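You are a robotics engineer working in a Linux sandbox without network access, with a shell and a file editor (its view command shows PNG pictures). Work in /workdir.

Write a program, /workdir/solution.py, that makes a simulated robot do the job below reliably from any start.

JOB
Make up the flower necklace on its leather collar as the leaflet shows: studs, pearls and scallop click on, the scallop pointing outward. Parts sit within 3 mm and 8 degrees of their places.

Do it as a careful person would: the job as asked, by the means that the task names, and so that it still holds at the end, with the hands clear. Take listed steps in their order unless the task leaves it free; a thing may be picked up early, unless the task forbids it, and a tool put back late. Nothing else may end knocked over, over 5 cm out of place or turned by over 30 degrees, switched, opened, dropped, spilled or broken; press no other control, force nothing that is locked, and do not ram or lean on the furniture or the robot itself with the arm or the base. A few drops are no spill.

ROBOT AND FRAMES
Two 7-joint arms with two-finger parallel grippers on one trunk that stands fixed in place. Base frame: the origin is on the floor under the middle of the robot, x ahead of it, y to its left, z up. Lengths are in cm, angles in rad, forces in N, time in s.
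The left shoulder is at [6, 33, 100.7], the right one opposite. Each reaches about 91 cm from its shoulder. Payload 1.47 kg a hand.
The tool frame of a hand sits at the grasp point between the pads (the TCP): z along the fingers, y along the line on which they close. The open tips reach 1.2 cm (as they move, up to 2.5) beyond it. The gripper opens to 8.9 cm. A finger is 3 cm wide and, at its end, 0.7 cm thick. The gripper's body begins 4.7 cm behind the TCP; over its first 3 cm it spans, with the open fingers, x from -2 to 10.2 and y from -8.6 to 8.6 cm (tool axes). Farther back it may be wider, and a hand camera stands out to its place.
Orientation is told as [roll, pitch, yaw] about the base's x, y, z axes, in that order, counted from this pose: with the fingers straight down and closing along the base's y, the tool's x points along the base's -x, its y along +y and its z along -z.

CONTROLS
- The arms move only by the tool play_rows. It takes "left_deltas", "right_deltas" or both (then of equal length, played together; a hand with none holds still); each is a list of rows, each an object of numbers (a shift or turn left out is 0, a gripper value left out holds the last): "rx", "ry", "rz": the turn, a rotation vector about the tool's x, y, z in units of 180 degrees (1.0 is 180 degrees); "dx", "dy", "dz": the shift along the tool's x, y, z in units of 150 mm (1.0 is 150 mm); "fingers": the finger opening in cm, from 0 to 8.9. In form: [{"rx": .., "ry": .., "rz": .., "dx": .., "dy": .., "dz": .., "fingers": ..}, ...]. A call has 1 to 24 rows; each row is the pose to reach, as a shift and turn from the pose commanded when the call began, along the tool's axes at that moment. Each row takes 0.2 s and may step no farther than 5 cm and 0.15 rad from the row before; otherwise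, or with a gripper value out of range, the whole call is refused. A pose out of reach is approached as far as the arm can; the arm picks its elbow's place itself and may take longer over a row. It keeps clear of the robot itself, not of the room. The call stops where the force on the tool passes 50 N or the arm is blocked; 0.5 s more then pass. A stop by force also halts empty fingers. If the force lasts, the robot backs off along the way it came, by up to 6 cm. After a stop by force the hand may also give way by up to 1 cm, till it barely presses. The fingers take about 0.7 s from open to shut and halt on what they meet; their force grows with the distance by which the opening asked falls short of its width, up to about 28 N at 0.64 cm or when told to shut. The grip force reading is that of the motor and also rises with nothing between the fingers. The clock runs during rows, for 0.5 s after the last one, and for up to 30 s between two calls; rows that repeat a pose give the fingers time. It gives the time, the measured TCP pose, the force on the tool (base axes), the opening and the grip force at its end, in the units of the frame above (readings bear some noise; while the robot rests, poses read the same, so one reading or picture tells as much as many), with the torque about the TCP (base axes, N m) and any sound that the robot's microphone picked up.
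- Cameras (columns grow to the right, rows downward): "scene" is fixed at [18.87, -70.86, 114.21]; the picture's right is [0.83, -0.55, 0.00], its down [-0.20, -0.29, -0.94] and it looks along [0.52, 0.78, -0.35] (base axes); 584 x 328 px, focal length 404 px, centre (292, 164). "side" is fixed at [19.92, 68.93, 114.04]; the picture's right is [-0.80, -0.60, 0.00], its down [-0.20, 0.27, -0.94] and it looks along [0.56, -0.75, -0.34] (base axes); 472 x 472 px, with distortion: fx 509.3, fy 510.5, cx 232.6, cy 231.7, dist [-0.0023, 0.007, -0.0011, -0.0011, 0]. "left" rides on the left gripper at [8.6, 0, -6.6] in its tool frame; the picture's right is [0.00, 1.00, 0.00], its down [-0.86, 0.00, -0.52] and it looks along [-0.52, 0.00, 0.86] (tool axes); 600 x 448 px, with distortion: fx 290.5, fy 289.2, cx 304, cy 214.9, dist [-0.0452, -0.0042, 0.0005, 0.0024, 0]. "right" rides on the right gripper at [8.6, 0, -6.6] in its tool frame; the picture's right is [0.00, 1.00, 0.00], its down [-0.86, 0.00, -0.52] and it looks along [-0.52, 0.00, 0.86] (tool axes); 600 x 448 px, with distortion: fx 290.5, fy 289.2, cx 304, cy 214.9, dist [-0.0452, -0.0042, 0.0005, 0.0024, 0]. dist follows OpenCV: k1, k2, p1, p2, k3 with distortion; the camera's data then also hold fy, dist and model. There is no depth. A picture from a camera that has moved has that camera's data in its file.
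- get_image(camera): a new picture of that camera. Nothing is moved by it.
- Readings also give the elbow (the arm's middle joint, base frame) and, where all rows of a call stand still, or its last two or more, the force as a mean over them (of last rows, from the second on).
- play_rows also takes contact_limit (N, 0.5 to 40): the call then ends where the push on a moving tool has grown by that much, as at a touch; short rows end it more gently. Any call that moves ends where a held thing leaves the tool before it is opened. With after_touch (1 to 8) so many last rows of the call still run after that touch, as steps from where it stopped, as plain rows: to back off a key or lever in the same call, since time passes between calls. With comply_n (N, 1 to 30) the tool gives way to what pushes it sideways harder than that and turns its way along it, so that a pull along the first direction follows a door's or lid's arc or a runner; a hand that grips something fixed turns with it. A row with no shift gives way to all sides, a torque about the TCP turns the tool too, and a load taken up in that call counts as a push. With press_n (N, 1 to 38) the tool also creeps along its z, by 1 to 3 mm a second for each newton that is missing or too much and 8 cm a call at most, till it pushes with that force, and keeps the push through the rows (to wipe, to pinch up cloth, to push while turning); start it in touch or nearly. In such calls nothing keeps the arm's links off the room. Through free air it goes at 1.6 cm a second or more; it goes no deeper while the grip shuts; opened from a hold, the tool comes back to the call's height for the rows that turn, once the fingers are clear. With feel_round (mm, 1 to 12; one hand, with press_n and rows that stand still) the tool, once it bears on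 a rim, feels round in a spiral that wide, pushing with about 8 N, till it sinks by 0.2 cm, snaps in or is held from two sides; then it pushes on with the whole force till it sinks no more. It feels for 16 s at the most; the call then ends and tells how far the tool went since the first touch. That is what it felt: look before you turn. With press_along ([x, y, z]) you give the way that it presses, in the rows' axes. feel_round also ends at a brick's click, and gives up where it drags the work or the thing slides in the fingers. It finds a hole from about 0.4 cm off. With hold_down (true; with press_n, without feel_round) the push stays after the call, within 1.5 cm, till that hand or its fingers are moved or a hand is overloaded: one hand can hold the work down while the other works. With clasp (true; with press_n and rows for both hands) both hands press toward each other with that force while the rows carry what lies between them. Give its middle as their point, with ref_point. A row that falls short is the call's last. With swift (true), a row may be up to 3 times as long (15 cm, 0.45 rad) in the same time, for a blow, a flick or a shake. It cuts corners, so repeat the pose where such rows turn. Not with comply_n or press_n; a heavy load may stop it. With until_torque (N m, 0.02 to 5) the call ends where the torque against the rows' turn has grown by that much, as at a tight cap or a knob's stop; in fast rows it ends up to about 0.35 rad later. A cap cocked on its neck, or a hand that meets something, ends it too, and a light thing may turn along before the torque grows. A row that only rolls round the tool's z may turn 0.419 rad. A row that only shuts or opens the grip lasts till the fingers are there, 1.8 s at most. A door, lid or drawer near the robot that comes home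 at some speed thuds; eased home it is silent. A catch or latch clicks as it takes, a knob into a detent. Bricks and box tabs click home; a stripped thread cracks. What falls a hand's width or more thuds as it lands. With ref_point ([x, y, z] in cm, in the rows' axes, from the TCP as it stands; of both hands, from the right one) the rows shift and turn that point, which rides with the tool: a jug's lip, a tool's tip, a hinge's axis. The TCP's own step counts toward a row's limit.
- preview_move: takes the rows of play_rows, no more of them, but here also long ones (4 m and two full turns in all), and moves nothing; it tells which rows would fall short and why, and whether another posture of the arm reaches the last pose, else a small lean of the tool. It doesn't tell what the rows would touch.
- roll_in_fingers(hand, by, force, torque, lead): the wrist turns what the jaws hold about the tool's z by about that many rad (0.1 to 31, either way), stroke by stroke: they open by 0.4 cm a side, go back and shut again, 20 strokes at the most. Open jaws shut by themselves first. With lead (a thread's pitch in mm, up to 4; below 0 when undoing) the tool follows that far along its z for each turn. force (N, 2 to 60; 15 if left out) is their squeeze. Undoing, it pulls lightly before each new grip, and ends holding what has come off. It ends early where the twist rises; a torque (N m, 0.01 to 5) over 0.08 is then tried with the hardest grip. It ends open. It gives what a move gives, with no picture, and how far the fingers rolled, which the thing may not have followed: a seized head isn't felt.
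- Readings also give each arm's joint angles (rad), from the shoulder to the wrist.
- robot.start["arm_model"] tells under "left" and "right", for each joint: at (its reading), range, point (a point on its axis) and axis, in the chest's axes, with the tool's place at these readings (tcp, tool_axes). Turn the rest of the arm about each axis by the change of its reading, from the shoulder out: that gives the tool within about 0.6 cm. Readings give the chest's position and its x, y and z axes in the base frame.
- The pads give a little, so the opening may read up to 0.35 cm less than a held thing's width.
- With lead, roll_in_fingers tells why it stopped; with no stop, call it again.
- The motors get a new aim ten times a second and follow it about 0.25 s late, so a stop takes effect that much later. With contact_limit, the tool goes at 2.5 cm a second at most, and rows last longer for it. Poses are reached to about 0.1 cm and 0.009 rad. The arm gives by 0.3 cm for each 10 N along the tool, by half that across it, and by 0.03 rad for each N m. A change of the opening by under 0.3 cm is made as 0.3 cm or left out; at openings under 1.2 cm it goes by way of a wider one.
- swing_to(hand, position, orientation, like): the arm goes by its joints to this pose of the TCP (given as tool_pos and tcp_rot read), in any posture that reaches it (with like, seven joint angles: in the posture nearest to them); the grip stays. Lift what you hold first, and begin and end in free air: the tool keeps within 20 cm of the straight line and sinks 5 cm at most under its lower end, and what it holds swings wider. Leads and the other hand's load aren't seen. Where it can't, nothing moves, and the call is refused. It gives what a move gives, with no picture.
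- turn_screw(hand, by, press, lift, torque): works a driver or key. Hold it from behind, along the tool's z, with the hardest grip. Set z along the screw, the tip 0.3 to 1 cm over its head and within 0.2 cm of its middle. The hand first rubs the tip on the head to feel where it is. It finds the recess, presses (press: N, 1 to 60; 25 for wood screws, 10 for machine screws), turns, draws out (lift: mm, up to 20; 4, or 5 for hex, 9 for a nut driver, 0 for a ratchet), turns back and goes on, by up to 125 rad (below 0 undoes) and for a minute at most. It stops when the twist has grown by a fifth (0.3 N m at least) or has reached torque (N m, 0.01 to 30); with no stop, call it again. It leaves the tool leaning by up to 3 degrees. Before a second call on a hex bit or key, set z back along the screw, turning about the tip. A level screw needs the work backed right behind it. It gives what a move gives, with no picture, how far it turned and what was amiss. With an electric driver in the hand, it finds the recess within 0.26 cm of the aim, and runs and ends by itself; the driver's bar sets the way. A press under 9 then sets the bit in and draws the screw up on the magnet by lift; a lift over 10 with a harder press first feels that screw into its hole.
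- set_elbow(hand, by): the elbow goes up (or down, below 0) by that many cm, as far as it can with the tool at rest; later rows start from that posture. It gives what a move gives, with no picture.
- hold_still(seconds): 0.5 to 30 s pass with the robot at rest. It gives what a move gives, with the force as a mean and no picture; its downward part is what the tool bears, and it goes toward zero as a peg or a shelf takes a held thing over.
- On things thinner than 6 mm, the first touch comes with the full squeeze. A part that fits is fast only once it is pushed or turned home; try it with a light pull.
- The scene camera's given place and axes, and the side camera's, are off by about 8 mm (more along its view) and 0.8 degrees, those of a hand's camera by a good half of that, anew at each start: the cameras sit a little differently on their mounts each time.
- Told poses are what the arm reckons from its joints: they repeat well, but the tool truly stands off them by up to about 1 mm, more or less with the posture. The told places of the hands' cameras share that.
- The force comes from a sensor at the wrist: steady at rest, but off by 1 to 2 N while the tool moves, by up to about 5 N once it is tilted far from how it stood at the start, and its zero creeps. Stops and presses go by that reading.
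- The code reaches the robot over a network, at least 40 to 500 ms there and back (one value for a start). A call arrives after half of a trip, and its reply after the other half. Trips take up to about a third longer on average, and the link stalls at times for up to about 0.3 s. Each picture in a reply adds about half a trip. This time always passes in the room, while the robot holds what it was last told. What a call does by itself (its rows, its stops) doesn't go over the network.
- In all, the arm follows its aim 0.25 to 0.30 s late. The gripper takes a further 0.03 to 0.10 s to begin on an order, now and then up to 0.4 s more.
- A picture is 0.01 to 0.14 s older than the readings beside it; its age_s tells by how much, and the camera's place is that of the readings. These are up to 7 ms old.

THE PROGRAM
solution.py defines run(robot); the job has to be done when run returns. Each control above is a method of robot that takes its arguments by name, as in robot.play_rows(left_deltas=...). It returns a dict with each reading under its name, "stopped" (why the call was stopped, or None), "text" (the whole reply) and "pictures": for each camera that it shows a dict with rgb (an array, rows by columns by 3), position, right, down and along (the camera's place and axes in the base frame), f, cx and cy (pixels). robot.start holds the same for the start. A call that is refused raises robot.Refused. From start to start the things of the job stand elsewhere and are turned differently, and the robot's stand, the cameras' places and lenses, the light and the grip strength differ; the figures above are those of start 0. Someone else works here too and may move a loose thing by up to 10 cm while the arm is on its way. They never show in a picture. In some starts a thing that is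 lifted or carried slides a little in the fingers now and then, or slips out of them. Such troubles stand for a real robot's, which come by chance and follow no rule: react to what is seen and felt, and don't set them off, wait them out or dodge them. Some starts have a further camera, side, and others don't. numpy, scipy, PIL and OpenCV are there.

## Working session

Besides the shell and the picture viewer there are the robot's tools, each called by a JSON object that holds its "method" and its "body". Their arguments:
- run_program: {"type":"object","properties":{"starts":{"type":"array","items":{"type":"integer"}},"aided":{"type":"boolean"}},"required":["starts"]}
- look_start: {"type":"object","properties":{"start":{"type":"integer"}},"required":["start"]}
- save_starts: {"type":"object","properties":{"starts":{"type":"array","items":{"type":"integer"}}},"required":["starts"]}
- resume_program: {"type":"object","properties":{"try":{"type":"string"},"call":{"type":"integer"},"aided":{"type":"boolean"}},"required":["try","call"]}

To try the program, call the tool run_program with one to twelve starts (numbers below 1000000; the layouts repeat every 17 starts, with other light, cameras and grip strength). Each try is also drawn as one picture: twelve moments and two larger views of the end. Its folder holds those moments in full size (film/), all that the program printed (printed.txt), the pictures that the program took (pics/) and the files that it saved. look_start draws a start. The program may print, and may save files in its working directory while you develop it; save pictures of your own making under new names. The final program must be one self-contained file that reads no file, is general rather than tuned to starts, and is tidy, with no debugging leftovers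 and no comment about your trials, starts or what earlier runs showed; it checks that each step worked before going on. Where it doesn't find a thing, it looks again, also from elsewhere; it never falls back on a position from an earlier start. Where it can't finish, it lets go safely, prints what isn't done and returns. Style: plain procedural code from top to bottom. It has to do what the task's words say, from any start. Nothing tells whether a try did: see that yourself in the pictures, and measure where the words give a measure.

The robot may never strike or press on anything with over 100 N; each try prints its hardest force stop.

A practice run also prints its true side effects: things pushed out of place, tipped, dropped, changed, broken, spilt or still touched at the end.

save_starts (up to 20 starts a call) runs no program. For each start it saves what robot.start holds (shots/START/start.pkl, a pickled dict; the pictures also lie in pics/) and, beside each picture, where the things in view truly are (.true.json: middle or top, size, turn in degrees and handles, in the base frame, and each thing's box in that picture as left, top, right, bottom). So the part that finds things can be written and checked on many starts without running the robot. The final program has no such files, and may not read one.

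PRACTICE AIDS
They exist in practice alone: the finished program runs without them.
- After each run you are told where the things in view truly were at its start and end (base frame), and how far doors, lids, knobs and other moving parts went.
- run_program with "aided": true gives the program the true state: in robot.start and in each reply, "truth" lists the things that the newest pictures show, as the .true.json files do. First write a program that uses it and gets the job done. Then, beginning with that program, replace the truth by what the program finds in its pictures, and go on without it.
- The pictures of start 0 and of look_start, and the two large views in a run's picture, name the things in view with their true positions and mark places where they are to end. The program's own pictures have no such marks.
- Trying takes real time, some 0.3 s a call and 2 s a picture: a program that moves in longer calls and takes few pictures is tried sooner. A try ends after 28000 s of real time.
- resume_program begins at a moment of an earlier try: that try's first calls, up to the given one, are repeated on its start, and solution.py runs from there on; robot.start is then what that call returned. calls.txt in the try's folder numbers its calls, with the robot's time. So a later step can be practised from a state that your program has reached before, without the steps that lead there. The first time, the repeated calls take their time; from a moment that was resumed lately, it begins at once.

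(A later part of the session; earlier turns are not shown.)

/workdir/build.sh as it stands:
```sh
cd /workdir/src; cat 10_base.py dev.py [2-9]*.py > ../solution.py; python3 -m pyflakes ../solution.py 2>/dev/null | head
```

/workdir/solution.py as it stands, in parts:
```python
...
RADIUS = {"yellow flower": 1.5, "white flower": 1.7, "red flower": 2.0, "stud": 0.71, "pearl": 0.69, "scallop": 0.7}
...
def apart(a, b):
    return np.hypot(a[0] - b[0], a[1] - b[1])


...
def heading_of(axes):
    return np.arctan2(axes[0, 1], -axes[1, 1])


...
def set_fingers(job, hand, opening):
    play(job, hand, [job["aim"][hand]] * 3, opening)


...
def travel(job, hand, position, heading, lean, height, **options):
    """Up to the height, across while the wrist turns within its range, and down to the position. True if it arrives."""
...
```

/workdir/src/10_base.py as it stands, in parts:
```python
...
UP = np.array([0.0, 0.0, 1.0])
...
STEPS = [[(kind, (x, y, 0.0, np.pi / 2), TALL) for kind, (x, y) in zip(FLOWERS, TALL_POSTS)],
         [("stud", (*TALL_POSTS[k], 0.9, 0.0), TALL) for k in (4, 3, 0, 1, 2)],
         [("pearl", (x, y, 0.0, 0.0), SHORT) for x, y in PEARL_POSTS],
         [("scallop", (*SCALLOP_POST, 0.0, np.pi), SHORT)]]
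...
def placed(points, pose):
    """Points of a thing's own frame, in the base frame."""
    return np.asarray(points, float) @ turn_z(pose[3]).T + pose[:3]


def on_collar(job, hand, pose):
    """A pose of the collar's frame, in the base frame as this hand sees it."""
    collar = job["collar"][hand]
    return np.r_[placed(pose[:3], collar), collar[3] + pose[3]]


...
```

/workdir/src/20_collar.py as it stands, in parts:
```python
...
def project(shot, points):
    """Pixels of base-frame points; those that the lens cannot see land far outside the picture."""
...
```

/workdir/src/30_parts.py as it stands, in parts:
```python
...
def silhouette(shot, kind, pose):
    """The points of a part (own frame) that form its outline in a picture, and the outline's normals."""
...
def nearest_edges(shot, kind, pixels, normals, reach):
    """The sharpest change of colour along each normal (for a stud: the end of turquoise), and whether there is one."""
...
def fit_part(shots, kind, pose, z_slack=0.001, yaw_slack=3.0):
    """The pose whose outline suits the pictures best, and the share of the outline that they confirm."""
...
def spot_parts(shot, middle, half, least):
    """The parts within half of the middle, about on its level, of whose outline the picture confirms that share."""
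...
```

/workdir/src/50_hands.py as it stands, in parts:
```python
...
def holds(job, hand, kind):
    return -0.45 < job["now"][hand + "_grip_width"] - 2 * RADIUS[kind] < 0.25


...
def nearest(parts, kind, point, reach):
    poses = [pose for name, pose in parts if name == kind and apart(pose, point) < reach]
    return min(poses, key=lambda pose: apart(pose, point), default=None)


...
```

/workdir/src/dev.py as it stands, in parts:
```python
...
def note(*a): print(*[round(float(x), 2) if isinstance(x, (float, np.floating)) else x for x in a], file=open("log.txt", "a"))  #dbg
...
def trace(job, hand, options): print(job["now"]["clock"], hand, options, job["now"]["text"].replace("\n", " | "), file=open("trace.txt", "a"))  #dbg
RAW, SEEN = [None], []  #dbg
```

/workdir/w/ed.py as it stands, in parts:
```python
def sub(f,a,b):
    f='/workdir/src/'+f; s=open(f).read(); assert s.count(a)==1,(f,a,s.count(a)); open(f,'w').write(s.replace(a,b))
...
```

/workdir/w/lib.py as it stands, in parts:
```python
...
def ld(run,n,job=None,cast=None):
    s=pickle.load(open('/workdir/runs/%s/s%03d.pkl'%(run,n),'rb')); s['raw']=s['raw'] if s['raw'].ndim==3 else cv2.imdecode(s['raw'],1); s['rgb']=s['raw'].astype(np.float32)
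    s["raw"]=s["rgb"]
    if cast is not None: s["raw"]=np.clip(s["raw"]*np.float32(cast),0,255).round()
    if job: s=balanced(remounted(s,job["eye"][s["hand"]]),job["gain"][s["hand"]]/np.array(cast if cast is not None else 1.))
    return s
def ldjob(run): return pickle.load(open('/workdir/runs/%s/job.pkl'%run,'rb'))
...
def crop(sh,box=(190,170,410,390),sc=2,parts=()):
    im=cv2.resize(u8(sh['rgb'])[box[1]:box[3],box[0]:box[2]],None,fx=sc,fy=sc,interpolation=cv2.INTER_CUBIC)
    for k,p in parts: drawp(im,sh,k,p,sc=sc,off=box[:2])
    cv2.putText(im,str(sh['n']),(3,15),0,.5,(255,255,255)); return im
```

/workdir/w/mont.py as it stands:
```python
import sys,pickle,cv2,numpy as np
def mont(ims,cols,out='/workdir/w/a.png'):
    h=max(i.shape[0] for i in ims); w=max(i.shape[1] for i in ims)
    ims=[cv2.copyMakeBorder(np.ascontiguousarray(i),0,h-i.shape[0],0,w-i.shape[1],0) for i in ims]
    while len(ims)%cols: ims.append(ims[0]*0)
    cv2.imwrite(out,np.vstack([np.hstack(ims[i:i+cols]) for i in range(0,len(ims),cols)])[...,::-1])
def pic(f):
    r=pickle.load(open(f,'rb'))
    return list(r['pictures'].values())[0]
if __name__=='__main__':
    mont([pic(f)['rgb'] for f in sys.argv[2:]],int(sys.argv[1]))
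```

```bash
cd /workdir; cat src/50_hands.py src/60_job.py src/dev.py
```

```text
# ------------------------------------------------------------------ handling a part

def feel_down(job, hand, fast, slow, limit=2.5, sideways=(0.0, 0.0)):
    """Lowers the hand, the last stretch gently, until it touches. True if it did."""
    position, axes = job["aim"][hand]
    drops = np.linspace(0, fast, int(np.ceil(fast / 0.45)) + 1)[1:] if fast > 0 else [0.0]
    drops = np.r_[drops, np.linspace(max(fast, 0), fast + slow, int(np.clip(slow / 0.11, 1, 23 - len(drops))) + 1)[1:]]
    return not play(job, hand, [(position + np.r_[sideways, -drop], axes) for drop in drops], contact_limit=limit)


def holds(job, hand, kind):
    return -0.45 < job["now"][hand + "_grip_width"] - 2 * RADIUS[kind] < 0.25


def in_hand(tool, held):
    """The pose of a held part, from the tool's pose and the part's pose in the tool."""
    return np.r_[tool[0] + tool[1] @ held[:3], heading_of(tool[1]) + held[3]]


def in_tool(tool, pose):
    return np.r_[(pose[:3] - tool[0]) @ tool[1], pose[3] - heading_of(tool[1])]


def see_held(shot, kind, held):
    return fit_part([shot], kind, in_hand(shot["tool"], held), yaw_slack=0.001 if kind == "scallop" else 3.0)


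def nearest(parts, kind, point, reach):
    poses = [pose for name, pose in parts if name == kind and apart(pose, point) < reach]
    return min(poses, key=lambda pose: apart(pose, point), default=None)


def triangulate(shots, kind, poses):
    """A part's pose from where two pictures show it, and how well they bear it out."""
    rays = [pose[:3] + 0.6 * UP - shot["place"] for shot, pose in zip(shots, poses)]
    along = np.linalg.lstsq(np.c_[rays[0], -rays[1]], shots[1]["place"] - shots[0]["place"], rcond=None)[0]
    return fit_part(shots, kind, np.r_[shots[0]["place"] + along[0] * rays[0] - 0.6 * UP, poses[0][3]], z_slack=1.0)


def let_go(job, hand):
    """Opens the fingers a little and lifts them straight up, clear of what stands near."""
    if job["now"][hand + "_grip_force"] > 5 and job["now"][hand + "_grip_width"] > 0.5:
        set_fingers(job, hand, job["now"][hand + "_grip_width"] + 0.7)
    position = job["aim"][hand][0]
    tips = position - 2.9 * UP
    shift(job, hand, max(2.5, safe_height(job, hand, tips, tips) - tips[2]) * UP, step=1.0)


def hover(job, hand, kind, pose, heading, lean):
    """Brings the opened fingers over a part. Gives the tool's position for gripping it, or None."""
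    position = pose[:3] - stance(heading, lean) @ grasp_point(job, hand, kind, lean)
    above = position + max(2.2, safe_height(job, hand, pose, pose) - pose[2]) * UP
    arrived = travel(job, hand, above, heading, lean, above[2], fingers=2 * RADIUS[kind] + GAPE, settle=3, step=2.0)
    return position if arrived else None


def take_hold(job, hand, kind, pose, heading, lean):
    """Feels for the level that a part stands on, corrects its pose by that, and grips it. True if it holds."""
    position = hover(job, hand, kind, pose, heading, lean)
    if position is None:
        return False
    rise = TIP_GAP + (tip_depth(2 * RADIUS[kind]) - tip_depth(2 * RADIUS[kind] + GAPE)) * np.cos(lean)
    touched = feel_down(job, hand, job["aim"][hand][0][2] - position[2] + rise - 0.55, 1.1, limit=2.0)
    floor = measured(job, hand)[0][2]
    higher = floor + rise + TOUCH_GIVE - position[2]  # what the touch says against the pictures
    note("touch", touched, higher, force(job, hand))  #dbg
    if not touched or abs(higher) > 0.3 + 0.05 * job["vary"]:
        return False
    pose[2] += np.clip(0.6 * higher, -0.15, 0.15)
    shift(job, hand, 0.5 * UP)
    move(job, hand, [(np.r_[position[:2], floor + rise], stance(heading, lean))])
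    set_fingers(job, hand, 2 * RADIUS[kind] - 0.75)
    note("grip", job["now"][hand + "_grip_width"], job["now"][hand + "_grip_force"], force(job, hand), measured(job, hand)[0][2] - floor - rise)  #dbg
    return holds(job, hand, kind)


def pick(job, hand, kind, pose, goal):
    """Grips the part near the pose. Gives its pose in the tool and the stance for placing it, or None."""
    heading, _, lean = plan_grasp(job, hand, kind, pose, goal)
    above = look_down(job, hand, pose, heading, lean)
    note_parts(job, hand, above, pose, 12)
    note_ledges(job, hand, above, pose)
    pose = nearest(job["loose"], kind, pose, 2.0)
    plan = None if pose is None else plan_grasp(job, hand, kind, pose, goal)
    if plan is None or hover(job, hand, kind, pose, plan[0], plan[2]) is None:
        note("not there")  #dbg
        return None
    close = photo(job, hand)
    again = nearest(spot_parts(close, pose, 2.0, 0.5), kind, pose, 1.5)
    if again is None:
        note("gone")  #dbg
        return None
    found, support = triangulate([above, close], kind, [pose, again])
    note("at", found, support, found[2] - job["collar"][hand][2])  #dbg
    if support < 0.6 or not TABLE - 0.5 < found[2] - job["collar"][hand][2] < 1.8:
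        return None
    pose[:] = found
    heading, put_heading, lean = plan_grasp(job, hand, kind, pose, goal) or plan
    if take_hold(job, hand, kind, pose, heading, lean):
        shot = photo(job, hand)
        expected = in_tool(shot["tool"], pose)
        expected[1] = job["middle"][hand]
        gripped, support = see_held(shot, kind, expected)
        note("held", in_tool(shot["tool"], gripped), in_tool(shot["tool"], gripped) - in_tool(shot["tool"], pose), support)  #dbg
        if support > 0.45 and apart(gripped, pose) < 0.35:
            job["loose"] = [(name, other) for name, other in job["loose"] if other is not pose]
            job["middle"][hand] = (job["middle"][hand] + in_tool(shot["tool"], gripped)[1]) / 2
            turned = 0.0 if kind in ROUND else gripped[3] - pose[3] - wrap(heading_of(shot["tool"][1]) - heading)
            return in_tool(shot["tool"], gripped), put_heading - turned, lean
    set_fingers(job, hand, 2 * RADIUS[kind] + GAPE)
    let_go(job, hand)
    return None


def carry(job, hand, kind, held, target, heading, lean):
    """Brings the held part to the target, just over what is in the way. False if it is lost."""
    start = in_hand(job["aim"][hand], held)
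    level = max(safe_height(job, hand, start, target - 0.7 * UP), start[2] + 1.5)
    position = target - stance(heading, lean) @ held[:3]
    if not shift(job, hand, (level - start[2]) * UP, step=1.5) or not holds(job, hand, kind):
        return False
    across = position + (level - target[2]) * UP
    if not travel(job, hand, across, heading, lean, across[2], step=2.5) or not holds(job, hand, kind):
        return False
    return move(job, hand, [(position, stance(heading, lean))], step=0.5, contact_limit=4.0) and holds(job, hand, kind)


def thread(job, hand, place, held):
    """Lines the held part up over its post by sight, and lowers it on. True once it is on."""
    kind, pose, post_top = place
    nudges = [np.zeros(3)] * 2 + [0.1 * toward(k * 2.4) for k in range(5)]
    for _ in range(14):
        shot = photo(job, hand)
        track_collar(job, hand, shot)
        part, support = see_held(shot, kind, held)
        goal = on_collar(job, hand, pose)
        slid = apart(part, in_hand(shot["tool"], held))
        error = goal[:3] - part[:3] + nudges[0]
        note("line up", shot["n"], error, "slid", slid, support, "yaw", wrap(part[3] - goal[3], np.pi / 3))  #dbg
        if support < 0.4 or slid > 0.12:
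            return False
        over = part[2] - goal[2] - (post_top - pose[2])
        if np.hypot(*error[:2]) > 0.12:
            shift(job, hand, np.r_[error[:2], 0.35 - over])
            continue
        feel_down(job, hand, 0, over + post_top - pose[2] + 0.2, 3.0, error[:2])
        high = in_hand(measured(job, hand), held)[2] - goal[2]
        note("down", high, job["now"]["stopped"] and 1, force(job, hand))  #dbg
        if not holds(job, hand, kind):
            return False
        if high < post_top - pose[2] - (0.2 if "flower" in kind else 0.14):
            if high > 0.3:
                feel_down(job, hand, 0, high + 0.3, 4.0)
                note("down again", in_hand(measured(job, hand), held)[2] - goal[2], force(job, hand))  #dbg
            return True
        nudges.pop(0)
        if not nudges:
            break
        shift(job, hand, 0.65 * UP)
    return False


def set_down(job, hand, kind, held, lean):
    """Lowers the held part onto a free spot of the board, to be gripped afresh."""
    things = obstacles(job, hand)
    things = things[things[:, 3] > job["collar"][hand][2] + BOARD + 0.1]
    spots = [on_collar(job, hand, (x, y * SIDE[hand], BOARD, 0))[:3] for x, y in ((-9.7, 10), (-10.3, 7.5), (-7.5, 10.8), (-9.7, -10))]
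    spot = max(spots, key=lambda spot: min(2.5, (np.hypot(*(things[:, :2] - spot[:2]).T) - things[:, 2]).min()))
    carry(job, hand, kind, held, spot + 1.0 * UP, heading_of(job["aim"][hand][1]), lean)
    if holds(job, hand, kind):
        feel_down(job, hand, min(in_hand(job["aim"][hand], held)[2] - spot[2] - 1.0, 4.0), 2.4)


def sits(job, hand, place, shot):
    """Whether the picture shows the part at its place, and turned as it should be."""
    kind, pose, _ = place
    track_collar(job, hand, shot)
    goal = on_collar(job, hand, pose)
    part = nearest(spot_parts(shot, goal, 2.0, 0.5), kind, goal, 1.0)
    if part is None:
        note("does not sit")  #dbg
        return False
    part = fit_part([shot], kind, np.r_[on_level(shot, project(shot, part[:3] + 0.6 * UP), goal[2] + 0.65)[0] - 0.6 * UP, part[3]])[0]
    turned = 0.0 if kind in ROUND else wrap(part[3] - goal[3], 2 * np.pi if kind == "scallop" else np.pi / 3)
    note("sits", kind, part[:3] - goal[:3], np.degrees(turned))  #dbg
    return apart(part, goal) < 0.25 and abs(turned) < 0.09


def askew(job, hand, place, shot):
    """By how much the picture shows a flower turned on its post."""
    goal = on_collar(job, hand, place[1])
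    fits = [fit_part([shot], place[0], goal + [0, 0, 0, turn], z_slack=0.1) for turn in np.arange(-2, 3) * np.pi / 15]
    note("askew", place[0], np.degrees(max(fits, key=lambda fit: fit[1])[0][3] - goal[3]), max(fit[1] for fit in fits))  #dbg
    return wrap(max(fits, key=lambda fit: fit[1])[0][3] - goal[3], np.pi / 3)


def turn_back(job, hand, place):
    """Grips a flower that sits askew on its post, and turns it there."""
    kind, pose, _ = place
    shot = look_down(job, hand, on_collar(job, hand, pose))
    track_collar(job, hand, shot)
    goal, angle = on_collar(job, hand, pose), askew(job, hand, place, shot)
    angle += job.get("force", 0)  #dbg
    plan = plan_grasp(job, hand, kind, goal + [0, 0, 0, angle], goal)
    if plan is None:
        return
    heading, _, lean = plan
    if take_hold(job, hand, kind, goal, heading, lean):
        position, axes = job["aim"][hand]
        move(job, hand, [(goal[:3] + turn_z(-angle) @ (position - goal[:3]), turn_z(-angle) @ axes)], settle=2, contact_limit=10.0)
        note("turned", wrap(heading), lean, job["now"]["stopped"], force(job, hand))  #dbg
    set_fingers(job, hand, 2 * RADIUS[kind] + 0.7)
    let_go(job, hand)


def press(job, hand, place, limits):
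    """Presses on a part with the shut finger tips, with one force after the other till it clicks."""
    kind, pose, _ = place
    top = on_collar(job, hand, pose)[:3] + HEIGHT[kind] * UP
    heading, lean = plan_press(job, hand, top)
    axes = stance(heading, lean)
    position = top - 0.6 * np.sin(lean) * toward(heading) - axes @ PRESS_POINT
    lift = safe_height(job, hand, top, top) + 0.5 - top[2]
    if (travel(job, hand, position + lift * UP, heading, lean, position[2] + lift, fingers=0.0, settle=3, step=2.0)
            and feel_down(job, hand, lift - 0.5, 1.0) and abs(measured(job, hand)[0][2] - position[2]) < 0.4):
        start = measured(job, hand)[0]  #dbg
        note("press", wrap(heading), lean, "touch", start[2] - position[2], force(job, hand))  #dbg
        way = -UP - 0.26 * toward(bearing(hand, top))  # the outstretched arm gives upward and outward
        for limit in limits:
            aim = job["aim"][hand][0]
            rows = [(aim + way * depth, axes) for depth in np.linspace(0, 0.125 * limit, 21)[1:]]
            if play(job, hand, rows, **({"contact_limit": limit} if limit < 50 else {})):  # at 50 N any call stops
                shift(job, hand, -way * 0.125 * limit, step=0.5)
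            note("pressed", job["clicks"], limit, force(job, hand) @ turn_z(bearing(hand, top)), (measured(job, hand)[0] - start) @ turn_z(bearing(hand, top)))  #dbg
            if job["clicks"]:
                break
    let_go(job, hand)


# ------------------------------------------------------------------ the job

def survey(job, hand, spots):
    """Looks over the table at these spots for loose parts."""
    if not take_turn(job, hand):
        return
    for ahead, outward in spots:
        middle = job["collar"][hand][:3] + [ahead, outward * SIDE[hand], TRAY]
        note_parts(job, hand, look_at(job, hand, middle, 0.0, 0.45, 24), middle, 16)
    note("loose", [(k[:3], p[:2].round(1).tolist()) for k, p in job["loose"]])  #dbg


def misses(job, pose):
    return sum(apart(pose, spot) < 1.0 for spot in job["missed"])


def choose(job, place):
    """A hand and a loose part that it can bring to the place, or None. A stray on the board goes first."""
    kind, target, _ = place
    goal, collar = on_collar(job, "left", target), job["collar"]["left"]
    its_side = goal[:2] + [0, 25 * np.sign(target[1])]
    poses = [pose for name, pose in job["loose"] if name == kind]
    for pose in sorted(poses, key=lambda pose: (misses(job, pose) // 3, apart(pose, collar) > 15, apart(pose, its_side))):
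        for hand in sorted(SIDE, key=lambda hand: apart(pose, shoulder(hand)) + apart(goal, shoulder(hand))):
            if plan_grasp(job, hand, kind, pose, on_collar(job, hand, target)):
                return hand, pose
    return None


def find_part(job, place):
    """Like choose, but searches the table if no promising part is known."""
    for spots in SEARCH:
        for hand in sorted(SIDE, key=lambda hand: -SIDE[hand] * place[1][1]):
            choice = choose(job, place)
            if choice and misses(job, choice[1]) < 3:
                return choice
            survey(job, hand, spots)
    return choose(job, place)


def look_again(job, hand, place, spot):
    """Looks down at where a part was let go. True if it sits at its place; else notes what lies there."""
    goal = on_collar(job, hand, place[1])
    middle = goal[:3] if apart(spot, goal) < 3 else np.r_[spot[:2], job["collar"][hand][2] + BOARD]
    shot = look_down(job, hand, middle)
    if apart(spot, goal) < 6 and sits(job, hand, place, shot):
        return True
    note_parts(job, hand, shot, middle, 12)
    return False


def put_on(job, hand, place, loose):
    """One go at bringing a loose part onto its post. True if it is then seen to sit there."""
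    kind, pose, post_top = place
    grasp = pick(job, hand, kind, loose, on_collar(job, hand, pose)) if take_turn(job, hand) else None
    if grasp is None:
        job["missed"].append(loose.copy())
        return False
    held, heading, lean = grasp
    hover = on_collar(job, hand, (pose[0], pose[1], post_top + 0.45, 0))[:3]
    threaded = carry(job, hand, kind, held, hover, heading, lean) and thread(job, hand, place, held)
    if not threaded: note("TROUBLE", holds(job, hand, kind), job["now"]["stopped"], job["now"]["text"].split("chest axes")[-1][60:])  #dbg
    if not threaded and holds(job, hand, kind):
        set_down(job, hand, kind, held, lean)
    spot = in_hand(job["aim"][hand], held)
    let_go(job, hand)
    return threaded and sits(job, hand, place, photo(job, hand)) or look_again(job, hand, place, spot)


def click_on(job, hand, place):
    """Presses a part home. False if it makes no click and turns out to lie beside its post."""
    for limits in ((26.0, 40.0), (40.0, 50.0), (50.0,)):
        press(job, hand, place, limits)
        if job["clicks"]:
            return True
        if not look_again(job, hand, place, on_collar(job, hand, place[1])):
            return False
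    job["doubts"].append(f"the {describe(place)} is on its post, but was not heard to click")
    return True


def fit_on(job, place):
    """Puts a part on its place and, unless it is a flower, presses it home. False if it isn't on."""
    for attempt in range(ATTEMPTS):
        note("=====", place, attempt, job["now"]["clock"])  #dbg
        job["vary"], job["clicks"] = min(0.5 * attempt, 2.0), 0
        choice = find_part(job, place)
        if choice is None:
            if attempt > 0:
                break
            continue
        hand, loose = choice
        if put_on(job, hand, place, loose) and ("flower" in place[0] or click_on(job, hand, place)):
            job["loose"] = [(kind, pose) for kind, pose in job["loose"] if apart(pose, on_collar(job, hand, place[1])) > 1.0]
            job["done"].append(place)
            return True
    return False


def look_over(job):
    shot = look_down(job, "right", placed([-4.0, 0, -2.0], job["collar"]["right"]))
    track_collar(job, "right", shot)
    return shot


def straighten(job):
    """Turns back any flower that the later work has turned: they are free to spin under their studs."""
    crooked = []
    for attempt in range(6):
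        job["vary"] = 0.5 * max(0, attempt - 1)
        for place in crooked:
            hand = "left" if place[1][1] > 0 else "right"
            if take_turn(job, hand):
                turn_back(job, hand, place)
        if take_turn(job, "right"):
            shot = look_over(job)
            crooked = [place for place in STEPS[0] if abs(askew(job, "right", place, shot)) > 0.08]
        if not crooked:
            break
    job["doubts"] += [f"the {describe(place)} sits askew" for place in crooked]


def inspect(job, places):
    """Looks the places over from above, and strikes off those whose parts are not seen in place."""
    if not take_turn(job, "right"):
        job["doubts"].append("the necklace could not be looked over")
        return
    shot = look_over(job)
    for place in places:
        if not sits(job, "right", place, shot):
            job["done"].remove(place)
            if look_again(job, "right", place, on_collar(job, "right", place[1])):
                job["done"].append(place)


def describe(place):
    return "{} at ({:.1f}, {:.1f}) on the collar".format(place[0], *place[1][:2])


def make_up(job):
    """Does the leaflet's steps in order, as far as they work."""
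    for hand in ("right", "left"):
        park(job, hand)
    collar = find_collar(job)
    if collar is None:
        job["doubts"].append("the collar was not found")
        return
    job["collar"] = dict.fromkeys(SIDE, collar)
    for hand in ("right", "left"):
        if not (take_turn(job, hand) and (calibrate(job, hand, 0.0) or calibrate(job, hand, 2.0))):
            job["doubts"].append(f"the {hand} hand's camera does not see the collar well enough")
            return
        survey(job, hand, SEARCH[0])
    flowers, clicking = STEPS[0], sum(STEPS[1:], [])
    for _ in range(3):  # the flowers lie loose till the studs are on, so they are checked again together
        if not all(fit_on(job, place) for place in flowers if place not in job["done"]):
            return
        inspect(job, flowers)
        if len(job["done"]) == len(flowers):
            break
    else:
        return
    if all(fit_on(job, place) for place in clicking):
        straighten(job)
        inspect(job, clicking)


def run(robot):
    job = {"robot": robot, "now": robot.start, "dice": np.random.default_rng(0),
           "vary": 0.0,  # how far a repeated attempt may stray from the best grasp
           "clicks": 0,  # clicks heard since work on the present place began
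           "eye": {hand: np.zeros(6) for hand in SIDE},  # each hand camera's mounting error,
           "gain": {hand: np.ones(3) for hand in SIDE},  # its colour correction,
           "mount": {hand: [] for hand in SIDE},  # and the tool's told pose in it
           "middle": dict.fromkeys(SIDE, 0.0),  # where along the tool's y the fingers centre a part
           "home": {},  # the collar's first pose, as each hand sees it
           "loose": [], "ledges": [], "missed": [], "done": [], "doubts": []}
    job["aim"] = {hand: measured(job, hand) for hand in SIDE}
    make_up(job)
    for hand in SIDE:
        park(job, hand)
    undone = job["doubts"] + [f"the {describe(place)} is not in place" for place in sum(STEPS, []) if place not in job["done"]]
    print("Not done: " + "; ".join(undone) + "." if undone else "The necklace is made up.")

import pickle, time  #dbg
np.set_printoptions(precision=2, suppress=True, linewidth=200)  #dbg
def note(*a): print(*[round(float(x), 2) if isinstance(x, (float, np.floating)) else x for x in a], file=open("log.txt", "a"))  #dbg
def keep(job, shot, hand, reply):  #dbg
    pickle.dump(dict(shot, rgb=None, hand=hand, truth=reply.get("truth"), raw=cv2.imencode(".png", RAW[0])[1]), open("s%03d.pkl" % shot["n"], "wb"))  #dbg
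    pickle.dump({k: job[k] for k in ("eye", "collar", "gain", "home")}, open("job.pkl", "wb"))  #dbg
    job["calls"] = job.get("calls", 0) + 1  #dbg
    print("pic", shot["n"], file=open("trace.txt", "a"))  #dbg
    for t in reply.get("truth") or []:  #dbg
        q = (np.array(t.get("centre", [0, 0, 0])) - shot["tool"][0]) @ shot["tool"][1]  #dbg
        if np.linalg.norm(q - [-0.5, 0, 2.2]) < 1.5: note("  true", shot["n"], q, t.get("tilt"), t.get("yaw"))  #dbg
def trace(job, hand, options): print(job["now"]["clock"], hand, options, job["now"]["text"].replace("\n", " | "), file=open("trace.txt", "a"))  #dbg
RAW, SEEN = [None], []  #dbg
```

```bash
cd /workdir; ls runs/021_start2017 | head -20; ls runs/021_start2017 | wc -l; tail -60 runs/021_start2017/printed.txt | cut -c1-200; cat w/lib.py
```

```text
calls.txt
film
film.png
job.pkl
log.txt
pics
printed.txt
s001.pkl
s002.pkl
s003.pkl
s004.pkl
s005.pkl
s006.pkl
s007.pkl
s008.pkl
s009.pkl
s010.pkl
s011.pkl
s012.pkl
s013.pkl
120
Not done: the stud at (-4.3, 0.0) on the collar is not in place.
import sys,glob,pickle,os,numpy as np
src=''.join(open(f).read() for f in sorted(glob.glob('/workdir/src/[0-9]*.py')))
exec(open('/workdir/src/dev.py').read()); exec(src)
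from mont import mont
def ld(run,n,job=None,cast=None):
    s=pickle.load(open('/workdir/runs/%s/s%03d.pkl'%(run,n),'rb')); s['raw']=s['raw'] if s['raw'].ndim==3 else cv2.imdecode(s['raw'],1); s['rgb']=s['raw'].astype(np.float32)
    s["raw"]=s["rgb"]
    if cast is not None: s["raw"]=np.clip(s["raw"]*np.float32(cast),0,255).round()
    if job: s=balanced(remounted(s,job["eye"][s["hand"]]),job["gain"][s["hand"]]/np.array(cast if cast is not None else 1.))
    return s
def ldjob(run): return pickle.load(open('/workdir/runs/%s/job.pkl'%run,'rb'))
def u8(a): return np.clip(a,0,255).astype(np.uint8)
import json
def truth(start):
    out={}
    for f in glob.glob('/workdir/shots/%d/pics/*.true.json'%start):
        for t in json.load(open(f))['things']:
            k={'turquoise stud':'stud','pearl':'pearl'}.get(t['name']) or {3.0:'yellow flower',3.4:'white flower',4.0:'red flower'}[t['size'][0]]
            out[tuple(t['centre'][:2])]=(k,np.array([*t['centre'][:2],74.82,np.radians(t['yaw'])]))
    return list(out.values())
RUNS=[('009_start%d'%s,s) for s in (1,2)]+[('010_start%d'%s,s) for s in range(3,11)]
def leather(run,hand,job):
    ns=range(1,8) if hand=='left' else range(10,17)
    return np.median([np.median(sample(s['rgb'],project(s,level_grid(placed([-5.8,0,0],job['collar'][hand]),2,.2))),axis=(0,1)) for s in (ld(run,n,job) for n in ns)],axis=0)

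def note(*a): pass
def drawp(im,sh,k,p,col=(0,255,0),sc=1,off=(0,0)):
    pts,_=silhouette(sh,k,p)
    for q in (project(sh,placed(pts,p))+.5-off)*sc-.5: cv2.circle(im,(int(round(q[0])),int(round(q[1]))),0,col,-1)
def crop(sh,box=(190,170,410,390),sc=2,parts=()):
    im=cv2.resize(u8(sh['rgb'])[box[1]:box[3],box[0]:box[2]],None,fx=sc,fy=sc,interpolation=cv2.INTER_CUBIC)
    for k,p in parts: drawp(im,sh,k,p,sc=sc,off=box[:2])
    cv2.putText(im,str(sh['n']),(3,15),0,.5,(255,255,255)); return im
```

```bash
cd /workdir; tail -40 runs/021_start2017/log.txt | cut -c1-160; ls runs/021_start2017/*.pkl | tail -3
```

```text
down 0.24 1 [-0.3  0.3  0.8]
collar 147 [71.78 -2.92 75.61] -0.020
sits scallop [-0.04 -0.    0.05] 0.6
press 0.93 0.02 touch 0.12 [-0.5  0.1  0.7]
pressed 1 26.0 [0.36 0.26 1.9 ] [-0.08  0.04 -0.14]
collar 141 [71.7  -2.9  75.59] -0.019
askew yellow flower 1.01 0.83
askew white flower 0.42 1.0
askew red flower 0.06 0.61
askew white flower 0.19 1.0
askew yellow flower 1.78 0.84
collar 139 [71.71 -2.94 75.59] -0.019
collar 139 [71.71 -2.94 75.59] -0.019
sits stud [-0.03  0.04  0.05] 0.0
collar 139 [71.71 -2.94 75.59] -0.019
sits stud [0.   0.01 0.05] 0.0
collar 139 [71.71 -2.94 75.59] -0.019
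sits stud [-0.03 -0.05  0.05] 0.0
collar 139 [71.71 -2.94 75.59] -0.019
sits stud [-0.   -0.02  0.05] 0.0
collar 139 [71.71 -2.94 75.59] -0.019
does not sit
collar 148 [71.71 -2.91 75.6 ] -0.019
does not sit
collar 139 [71.71 -2.94 75.59] -0.019
does not sit
collar 118 [71.68 -2.97 75.58] -0.020
sits pearl [-0.03 -0.01  0.05] 0.0
collar 139 [71.71 -2.94 75.59] -0.019
sits pearl [-0.   -0.05  0.05] 0.0
collar 139 [71.71 -2.94 75.59] -0.019
sits pearl [ 0.02 -0.02  0.05] 0.0
collar 139 [71.71 -2.94 75.59] -0.019
sits pearl [0.01 0.01 0.05] 0.0
collar 139 [71.71 -2.94 75.59] -0.019
sits pearl [-0.    0.03  0.05] 0.0
collar 139 [71.71 -2.94 75.59] -0.019
sits pearl [-0.03  0.02  0.05] 0.0
collar 139 [71.71 -2.94 75.59] -0.019
sits scallop [ 0.04 -0.    0.05] 0.11
runs/021_start2017/s109.pkl
runs/021_start2017/s110.pkl
runs/021_start2017/s111.pkl
```

```bash
cd /workdir/w; cat > t_2017.py <<'E'
from lib import *
run='021_start2017'; job=ldjob(run)
ims=[]
for n in (109,110,111):
    sh=ld(run,n,job)
    g=on_collar(job,'right',STEPS[1][4][1])
    SEEN.clear()
    parts=spot_parts(sh,g,2.0,0.5)
    print(n,[(k,p.round(2),round(b,2),round(s,2)) for k,p,b,s in SEEN])
    print(fit_part([sh],'stud',g,z_slack=0.1))
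    c=project(sh,g[:3]+0.6*UP).astype(int)
    ims.append(crop(sh,(c[0]-50,c[1]-50,c[0]+50,c[1]+50),4,[('stud',g)]))
    ims.append(crop(sh,(c[0]-50,c[1]-50,c[0]+50,c[1]+50),4))
print(job['gain'])
mont(ims,3) if False else None
import cv2
cv2.imwrite('a.png',np.vstack([np.hstack(ims[0::2]),np.hstack(ims[1::2])])[...,::-1])
E
python3 t_2017.py
```

```text
109 [('red flower', array([67.43, -2.91, 75.64,  0.51]), 0.65, np.float64(0.6)), ('stud', array([67.32, -2.88, 76.58, -0.  ]), 0.93, np.float64(0.44))]
(array([67.31, -2.86, 76.51, -0.02]), np.float64(0.4603174603174603))
110 [('red flower', array([67.44, -2.88, 75.75,  0.5 ]), 0.65, np.float64(0.61)), ('stud', array([67.46, -2.88, 76.55,  0.  ]), 0.92, np.float64(0.38))]
(array([67.49, -2.86, 76.51, -0.02]), np.float64(0.5094339622641509))
111 [('red flower', array([68.14, -2.49, 76.26,  0.5 ]), 0.64, np.float64(0.35)), ('stud', array([67.44, -2.85, 76.55, -0.  ]), 0.93, np.float64(0.98))]
(array([67.42, -2.87, 76.52, -0.02]), np.float64(1.0))
{'left': array([0.97, 0.98, 1.07]), 'right': array([0.93, 0.99, 1.05])}
```

View /workdir/w/a.png

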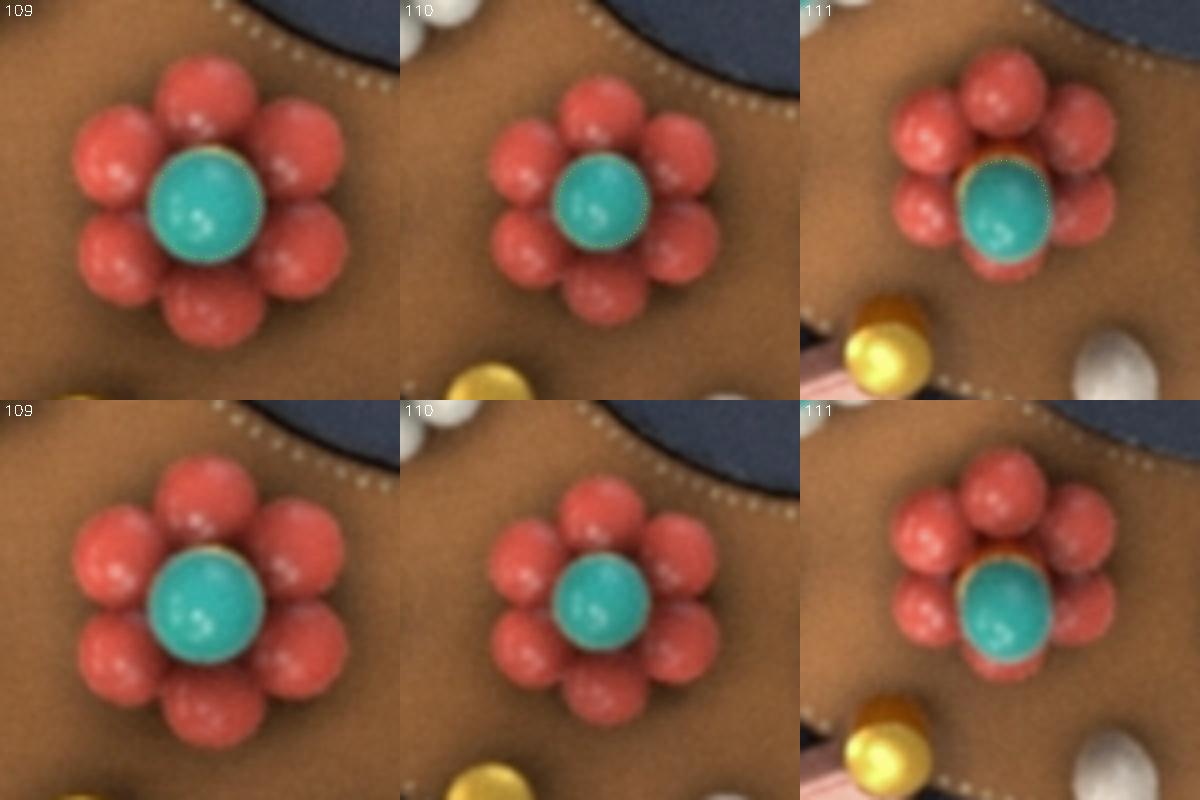

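```bash
cd /workdir/w; cat > t_2017b.py <<'E'
from lib import *
run='021_start2017'; job=ldjob(run)
for n in (109,110,111):
    sh=ld(run,n,job)
    g=on_collar(job,'right',STEPS[1][4][1])
    p,s=fit_part([sh],'stud',g,z_slack=0.15)
    pts,nm=silhouette(sh,'stud',p); px=project(sh,placed(pts,p))
    for reach in (3,1.5):
        e,f=nearest_edges(sh,'stud',px,nm,reach)
        print(n,reach,np.round(((e-px)*nm).sum(1)[::3],1),f.mean())
E
python3 t_2017b.py; grep -h -B1 -A1 "does not sit" ../runs/021*/log.txt | cut -c1-100 | head -40
```

```text
109 3 [2.2 1.2 1.  1.  0.  0.  0.  0.2 0.2 0.2 0.  0.7 0.7 1.2 3.  2.5 1.5 1.5 3.  2.2 2.2] 0.8888888888888888
109 1.5 [1.5 1.5 1.  1.  0.  0.  0.  0.2 0.2 0.2 0.  0.7 0.7 1.2 1.5 1.5 1.5 1.5 1.5 1.5 1.5] 0.5555555555555556
110 3 [ 0.  -0.2  0.   0.   0.5  0.7  1.2  2.   3.   2.5  1.5  1.5  1.2  1.2  1.   0.   0.5  0.2] 0.9622641509433962
110 1.5 [ 0.  -0.2  0.   0.   0.5  0.7  1.5  1.5  1.5  1.5  1.5  1.5  1.2  1.2  1.2  0.   0.5  0.2] 0.5471698113207547
111 3 [ 0.   0.  -0.7  0.   0.2  0.   0.2  0.   0.7  0.5 -0.5 -0.7  0.2 -0.2  0.2  0.   0.   0.2  0.5] 1.0
111 1.5 [ 0.   0.  -0.7  0.   0.2  0.   0.2  0.   0.7  0.5 -0.5 -0.7  0.2 -0.2  0.2  0.   0.   0.2  0.5] 1.0
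collar 138 [71.71 -3.09 75.63] 0.020
does not sit
collar 122 [71.7  -3.1  75.62] 0.019
--
collar 143 [71.62 -2.93 75.64] 0.003
does not sit
collar 109 [71.59 -2.95 75.66] 0.003
--
collar 140 [71.77 -3.03 75.58] 0.007
does not sit
collar 151 [71.75 -3.03 75.56] 0.007
--
collar 140 [71.77 -3.03 75.58] 0.007
does not sit
collar 124 [71.68 -3.04 75.54] 0.007
--
collar 143 [71.79 -2.97 75.62] -0.009
does not sit
collar 123 [71.76 -2.98 75.63] -0.009
--
collar 135 [71.6  -3.   75.59] -0.015
does not sit
collar 116 [71.57 -3.02 75.61] -0.015
--
collar 141 [71.83 -3.   75.71] -0.020
does not sit
collar 124 [71.79 -3.02 75.69] -0.021
--
collar 147 [71.74 -3.03 75.56] -0.011
does not sit
collar 120 [71.7  -3.03 75.54] -0.013
--
collar 139 [71.71 -2.94 75.59] -0.019
does not sit
collar 148 [71.71 -2.91 75.6 ] -0.019
does not sit
collar 139 [71.71 -2.94 75.59] -0.019
does not sit
collar 118 [71.68 -2.97 75.58] -0.020
--
```

```bash
cd /workdir; cat > w/gf.py <<'E'
import re,sys,glob,numpy as np
for run in sys.argv[1:]:
    out={}
    for l in open('runs/%s/trace.txt'%run):
        m=re.match(r'([\d.]+) (left|right) (\{.*?\})',l)
        if not m or '4.0' not in m[3]: continue
        h=m[2]; w=float(re.search(h+r'_grip_width: ([\d.]+)',l)[1]); f=float(re.search(h+r'_grip_force: ([-\d.]+)',l)[1])
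        out.setdefault((h,round(w*2)/2),[]).append(f)
    print(run,{k:round(np.median(v),1) for k,v in sorted(out.items())})
E
python3 w/gf.py 017_start2001 021_start2001 017_start2010 021_start2010 021_start2018 021_start2020 021_start2021 | sed 's/np.float64//g'; grep -h -B6 -A12 TROUBLE runs/021_start20{18,20,21}/log.txt | cut -c1-170
```

```text
017_start2001 {('left', 1.5): (28.1), ('left', 3.0): (28.0), ('left', 3.5): (28.2), ('right', 1.5): (27.9), ('right', 3.0): (27.8)}
021_start2001 {('left', 1.5): (19.8), ('left', 3.0): (16.6), ('left', 3.5): (17.0), ('left', 4.0): (21.8), ('right', 1.5): (21.1), ('right', 3.0): (17.3), ('right', 3.5): (22.2)}
017_start2010 {('left', 1.5): (27.9), ('left', 3.0): (27.8), ('left', 3.5): (27.7), ('right', 1.5): (28.1), ('right', 3.0): (27.9), ('right', 3.5): (27.6)}
021_start2010 {('left', 1.5): (16.7), ('left', 3.0): (16.7), ('left', 3.5): (16.6), ('left', 4.0): (16.5), ('right', 1.5): (16.7), ('right', 3.0): (16.7), ('right', 3.5): (17.0)}
021_start2018 {('left', 1.5): (20.3), ('left', 3.0): (25.1), ('left', 4.0): (27.0), ('right', 1.5): (20.2), ('right', 3.0): (27.3), ('right', 3.5): (27.3)}
021_start2020 {('left', 1.5): (19.9), ('left', 3.0): (15.9), ('left', 3.5): (16.3), ('left', 4.0): (19.0), ('right', 1.5): (16.9), ('right', 3.0): (16.7), ('right', 3.5): (19.3)}
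021_start2021 {('left', 1.5): (20.0), ('left', 3.0): (21.7), ('left', 3.5): (21.9), ('left', 4.0): (27.6), ('right', 1.5): (27.8), ('right', 3.0): (22.2), ('right', 3.5): (27.2)}
grip 1.37 20.3 [ 0.4  0.2 -0.4] 0.03
  true 78 [-0.47  0.03  2.23] 0 -99.0
held [-0.57  0.03  2.76  0.13] [0.01 0.05 0.   0.  ] 0.75
  true 79 [-0.47 -0.03  2.45] 8 -45.0
collar 60 [71.7  -3.13 75.69] -0.022
line up 79 [ 0.05 -0.17 -0.98] slid 0.19 0.71 yaw 0.13
TROUBLE True None 
===== ('pearl', (-1.87, 8.54, 0.0, 0.0), 0.55) 1 558.8
plan pearl 3.36 [-0.26  1.03  0.29]
plan pearl 3.31 [-0.65  1.03  0.29]
plan pearl 3.29 [-0.92  1.03  0.29]
at [62.38  6.91 75.4  -0.  ] 1.0 -0.29
plan pearl 3.32 [-0.52  1.03  0.29]
touch True -0.06 [ 0.5 -0.2  0. ]
grip 1.32 27.5 [ 0.1  0.  -0.6] 0.0
  true 83 [-0.61  0.01  2.17] 0 -45.0
held [-0.66  0.03  2.71  0.53] [-0.01 -0.01 -0.    0.  ] 0.9
  true 84 [-0.58 -0.03  2.2 ] 0 44.0
collar 55 [71.71 -3.12 75.69] -0.023
--
grip 2.89 16.6 [-0.1  0.5 -0.4] 0.01
  true 43 [-1.15 -0.04  2.31] 0 -46.0
held [-1.22 -0.02  2.58  0.53] [-0. -0. -0.  0.] 0.92
  true 44 [-1.21 -0.06  2.22] 0 36.0
collar 128 [71.73 -2.95 75.69] -0.007
line up 44 [ 0.1   0.03 -1.97] slid 0.14 0.75 yaw 0.08
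TROUBLE True None 
===== ('yellow flower', (1.87, -7.66, 0.0, 1.5707963267948966), 1.45) 1 231.9
plan yellow flower 3.29 [0.11 1.04 0.43]
plan yellow flower 3.09 [1.16 1.04 0.36]
plan yellow flower 3.24 [0.11 1.04 0.29]
at [ 61.97 -12.97  75.37  -0.41] 0.9 -0.32
plan yellow flower 3.16 [0.11 1.04 0.29]
touch True -0.01 [0.4 0.8 0.1]
grip 2.89 16.5 [0.4 0.4 0. ] -0.02
  true 48 [-1.04 -0.    2.21] 0 36.0
held [-1.04 -0.01  2.56 -0.54] [ 0.04 -0.09  0.01 -0.01] 1.0
  true 49 [-1.07 -0.08  2.28] 0 90.0
collar 109 [71.73 -2.94 75.68] -0.007
--
  true 21 [-1.02  0.03  2.2 ] 0 -14.0
held [-1.22 -0.    2.51 -0.52] [-0.03  0.02 -0.01  0.  ] 0.97
  true 22 [-1.08 -0.11  2.21] 0 -89.0
collar 119 [71.55 -3.03 75.69] -0.004
line up 22 [ 0.04  0.01 -1.77] slid 0.04 0.8 yaw 0.02
down 0.89 1 [-0.3 -0.1  1. ]
TROUBLE False stopped in row 14 (left hand): the held thing left the tool; the commanded pose is now the measured one d in row 14 (left hand): the held thing left the too
collar 172 [71.57 -2.97 75.68] -0.047
sits yellow flower [-0.02 -0.03  0.05] 5.03
===== ('white flower', (-2.49, 4.955, 0.0, 1.5707963267948966), 1.45) 0 113.4
plan white flower 3.02 [-0.02 -1.09  0.29]
plan white flower 3.02 [-0.02 -1.09  0.29]
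plan white flower 3.02 [-0.02 -1.09  0.29]
at [69.82 20.31 74.97  0.5 ] 0.88 -0.71
plan white flower 3.02 [-0.02 -1.09  0.29]
touch True -0.06 [-0.3  0.1  0.5]
grip 3.28 21.9 [-0.3 -0.1  0.2] 0.03
  true 26 [-0.96 -0.02  2.26] 0 -31.0
held [-1.14 -0.    2.59  0.53] [-0.09 -0.07 -0.03  0.  ] 0.99
```

```bash
cd /workdir; for f in runs/0{10,12,16,17,21}*/log.txt; do awk -v f=$f '/=====/{k=$2" "$3} /TROUBLE/{print f, k, substr($0,1,90)}' $f; done | sed 's#runs/##; s#/log.txt##' | cut -c1-150; ls -d runs/0{10,12,16,17,21}* | wc -l
```

```text
012_start13 ('stud', (1.87, TROUBLE 7, -2.878]
012_start13 ('stud', (1.87, TROUBLE 358, -2.874]
012_start13 ('stud', (1.87, TROUBLE 18, 1.442, -0.407, 0.625, 0.3]
012_start15 ('scallop', (-8.12, TROUBLE , -0.499, 1.899, 0.124, 0.187, 0.522]
016_start1101 ('white flower', TROUBLE False stopped in row 9 (left hand): the held thing left the tool; the commanded po
016_start1103 ('stud', (-4.3, TROUBLE True stopped in row 3 (right hand): the force on the tool changed by as much as wa
016_start1103 ('pearl', (-1.87, TROUBLE True None 
016_start1103 ('pearl', (-1.87, TROUBLE True None 
016_start1103 ('pearl', (-1.87, TROUBLE True None 
017_start2001 ('yellow flower', TROUBLE False stopped in row 4 (right hand): the held thing left the tool; the commanded p
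017_start2010 ('white flower', TROUBLE False stopped in row 9 (left hand): the held thing left the tool; the commanded po
021_start2018 ('pearl', (-1.87, TROUBLE True None 
021_start2020 ('yellow flower', TROUBLE True None 
021_start2021 ('yellow flower', TROUBLE False stopped in row 14 (left hand): the held thing left the tool; the commanded p
48awk: fatal: cannot open file `runs/010*/log.txt' for reading: No such file or directory
```

```bash
cd /workdir; grep -n "left the tool" runs/021_start2021/trace.txt | cut -c1-900; grep -B2 "left the tool" runs/021_start2021/trace.txt | head -2 | cut -c1-420; python3 - <<'E'
import sys; sys.path.insert(0,'/workdir/w')
from ed import *
print(open('/workdir/w/ed.py').read())
E
```

```text
60:109.2 left {'contact_limit': 3.0} clock: 109.2 | left_tool_pos: [73.69, 4.33, 79.37] | left_tcp_rot: [-0.005, 0.363, 2.087] | left_wrist_force: [-0.3, -0.1, 1.0] | left_ft_torque: [0.03, -0.03, 0.01] | left_grip_width: 2.21 | left_grip_force: 0.2 | left_joint angles: [0.22, 0.953, 0.199, 1.23, 0.119, 0.696, -0.82] | left_elbow: [32.0, 26.11, 113.51] | right_tool_pos: [58.97, -44.03, 96.01] | right_tcp_rot: [0.0, 0.201, 3.14] | right_wrist_force: [-0.4, 0.3, -0.4] | right_ft_torque: [-0.06, -0.05, 0.0] | right_grip_width: 8.88 | right_grip_force: 0.0 | right_joint angles: [-0.546, 0.113, 0.339, 1.991, 0.007, 0.848, -0.216] | right_elbow: [13.99, -35.81, 129.21] | left joints allow a turn about the tool's z of: [2.618, -4.189] | chest position: [0.0, 0.0, 100.71] | chest axes: [[1.0, 0.0, 0.0], [0.0, 1.0, 0.0], [0.0, 0.0, 1.0]] | stopped in row 14 (left hand): the held thing left the to
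105.6 left {'contact_limit': 4.0} clock: 105.6 | left_tool_pos: [73.58, 4.37, 80.25] | left_tcp_rot: [0.0, 0.36, 2.088] | left_wrist_force: [-0.2, -0.1, 0.1] | left_ft_torque: [0.02, -0.03, 0.01] | left_grip_width: 2.88 | left_grip_force: 21.7 | left_joint angles: [0.218, 0.935, 0.199, 1.234, 0.12, 0.716, -0.817] | left_elbow: [31.8, 26.2, 113.88] | right_tool_pos: [58.98, -44.03, 96.0] | right_tcp_rot: [0.0, 0.201, 
pic 22
def sub(f,a,b):
    f='/workdir/src/'+f; s=open(f).read(); assert s.count(a)==1,(f,a,s.count(a)); open(f,'w').write(s.replace(a,b))
def between(f,a,b,new):
    f='/workdir/src/'+f; s=open(f).read(); i=s.index(a); j=s.index(b,i) if b else len(s); open(f,'w').write(s[:i]+new+s[j:])
```

```bash
cd /workdir/w; python3 - <<'E'
from ed import *
sub('50_hands.py','''    part = nearest(spot_parts(shot, goal, 2.0, 0.5), kind, goal, 1.0)
''','''    least = 0.3 if kind == "stud" else 0.5  # a stud's colour is unmistakable, but its rim blurs into a red flower
    part = nearest(spot_parts(shot, goal, 2.0, least), kind, goal, 1.0)
''')
sub('50_hands.py','''    if not travel(job, hand, across, heading, lean, across[2], step=2.5) or not holds(job, hand, kind):
''','''    if DROP and job["vary"] == 0 and np.random.rand() < DROP: return drop(job, hand, kind, across, heading, lean)  #dbg
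    if not travel(job, hand, across, heading, lean, across[2], step=2.5) or not holds(job, hand, kind):
''')
open('/workdir/src/dev.py','a').write('''DROP = 0.0  #dbg
def drop(job, hand, kind, across, heading, lean):  #dbg
    part = np.random.choice([0.0, np.random.rand(), np.random.rand(), 1.0]); p, a = job["aim"][hand]; q = p + (across - p) * part  #dbg
    travel(job, hand, q, heading_of(a) if part < 0.5 else heading, lean, q[2], step=2.5)  #dbg
    set_fingers(job, hand, 2 * RADIUS[kind] + 0.5); set_fingers(job, hand, 2 * RADIUS[kind] - 0.75)  #dbg
    r = job["robot"].get_image(camera=hand); note("DROP", kind, part, q, [(t["name"], t["centre"], t.get("tilt")) for t in r.get("truth") or [] if t.get("tilt", 0) > 3 or apart(t.get("centre", [0, 0]), q) < 2.5])  #dbg
    return False  #dbg
''')
E
cd /workdir; sh build.sh; sed -i 's/^DROP = 0.0/DROP = 0.7/' solution.py; grep -n "^DROP" solution.py
```

```text
251:DROP = 0.7  #dbg
```

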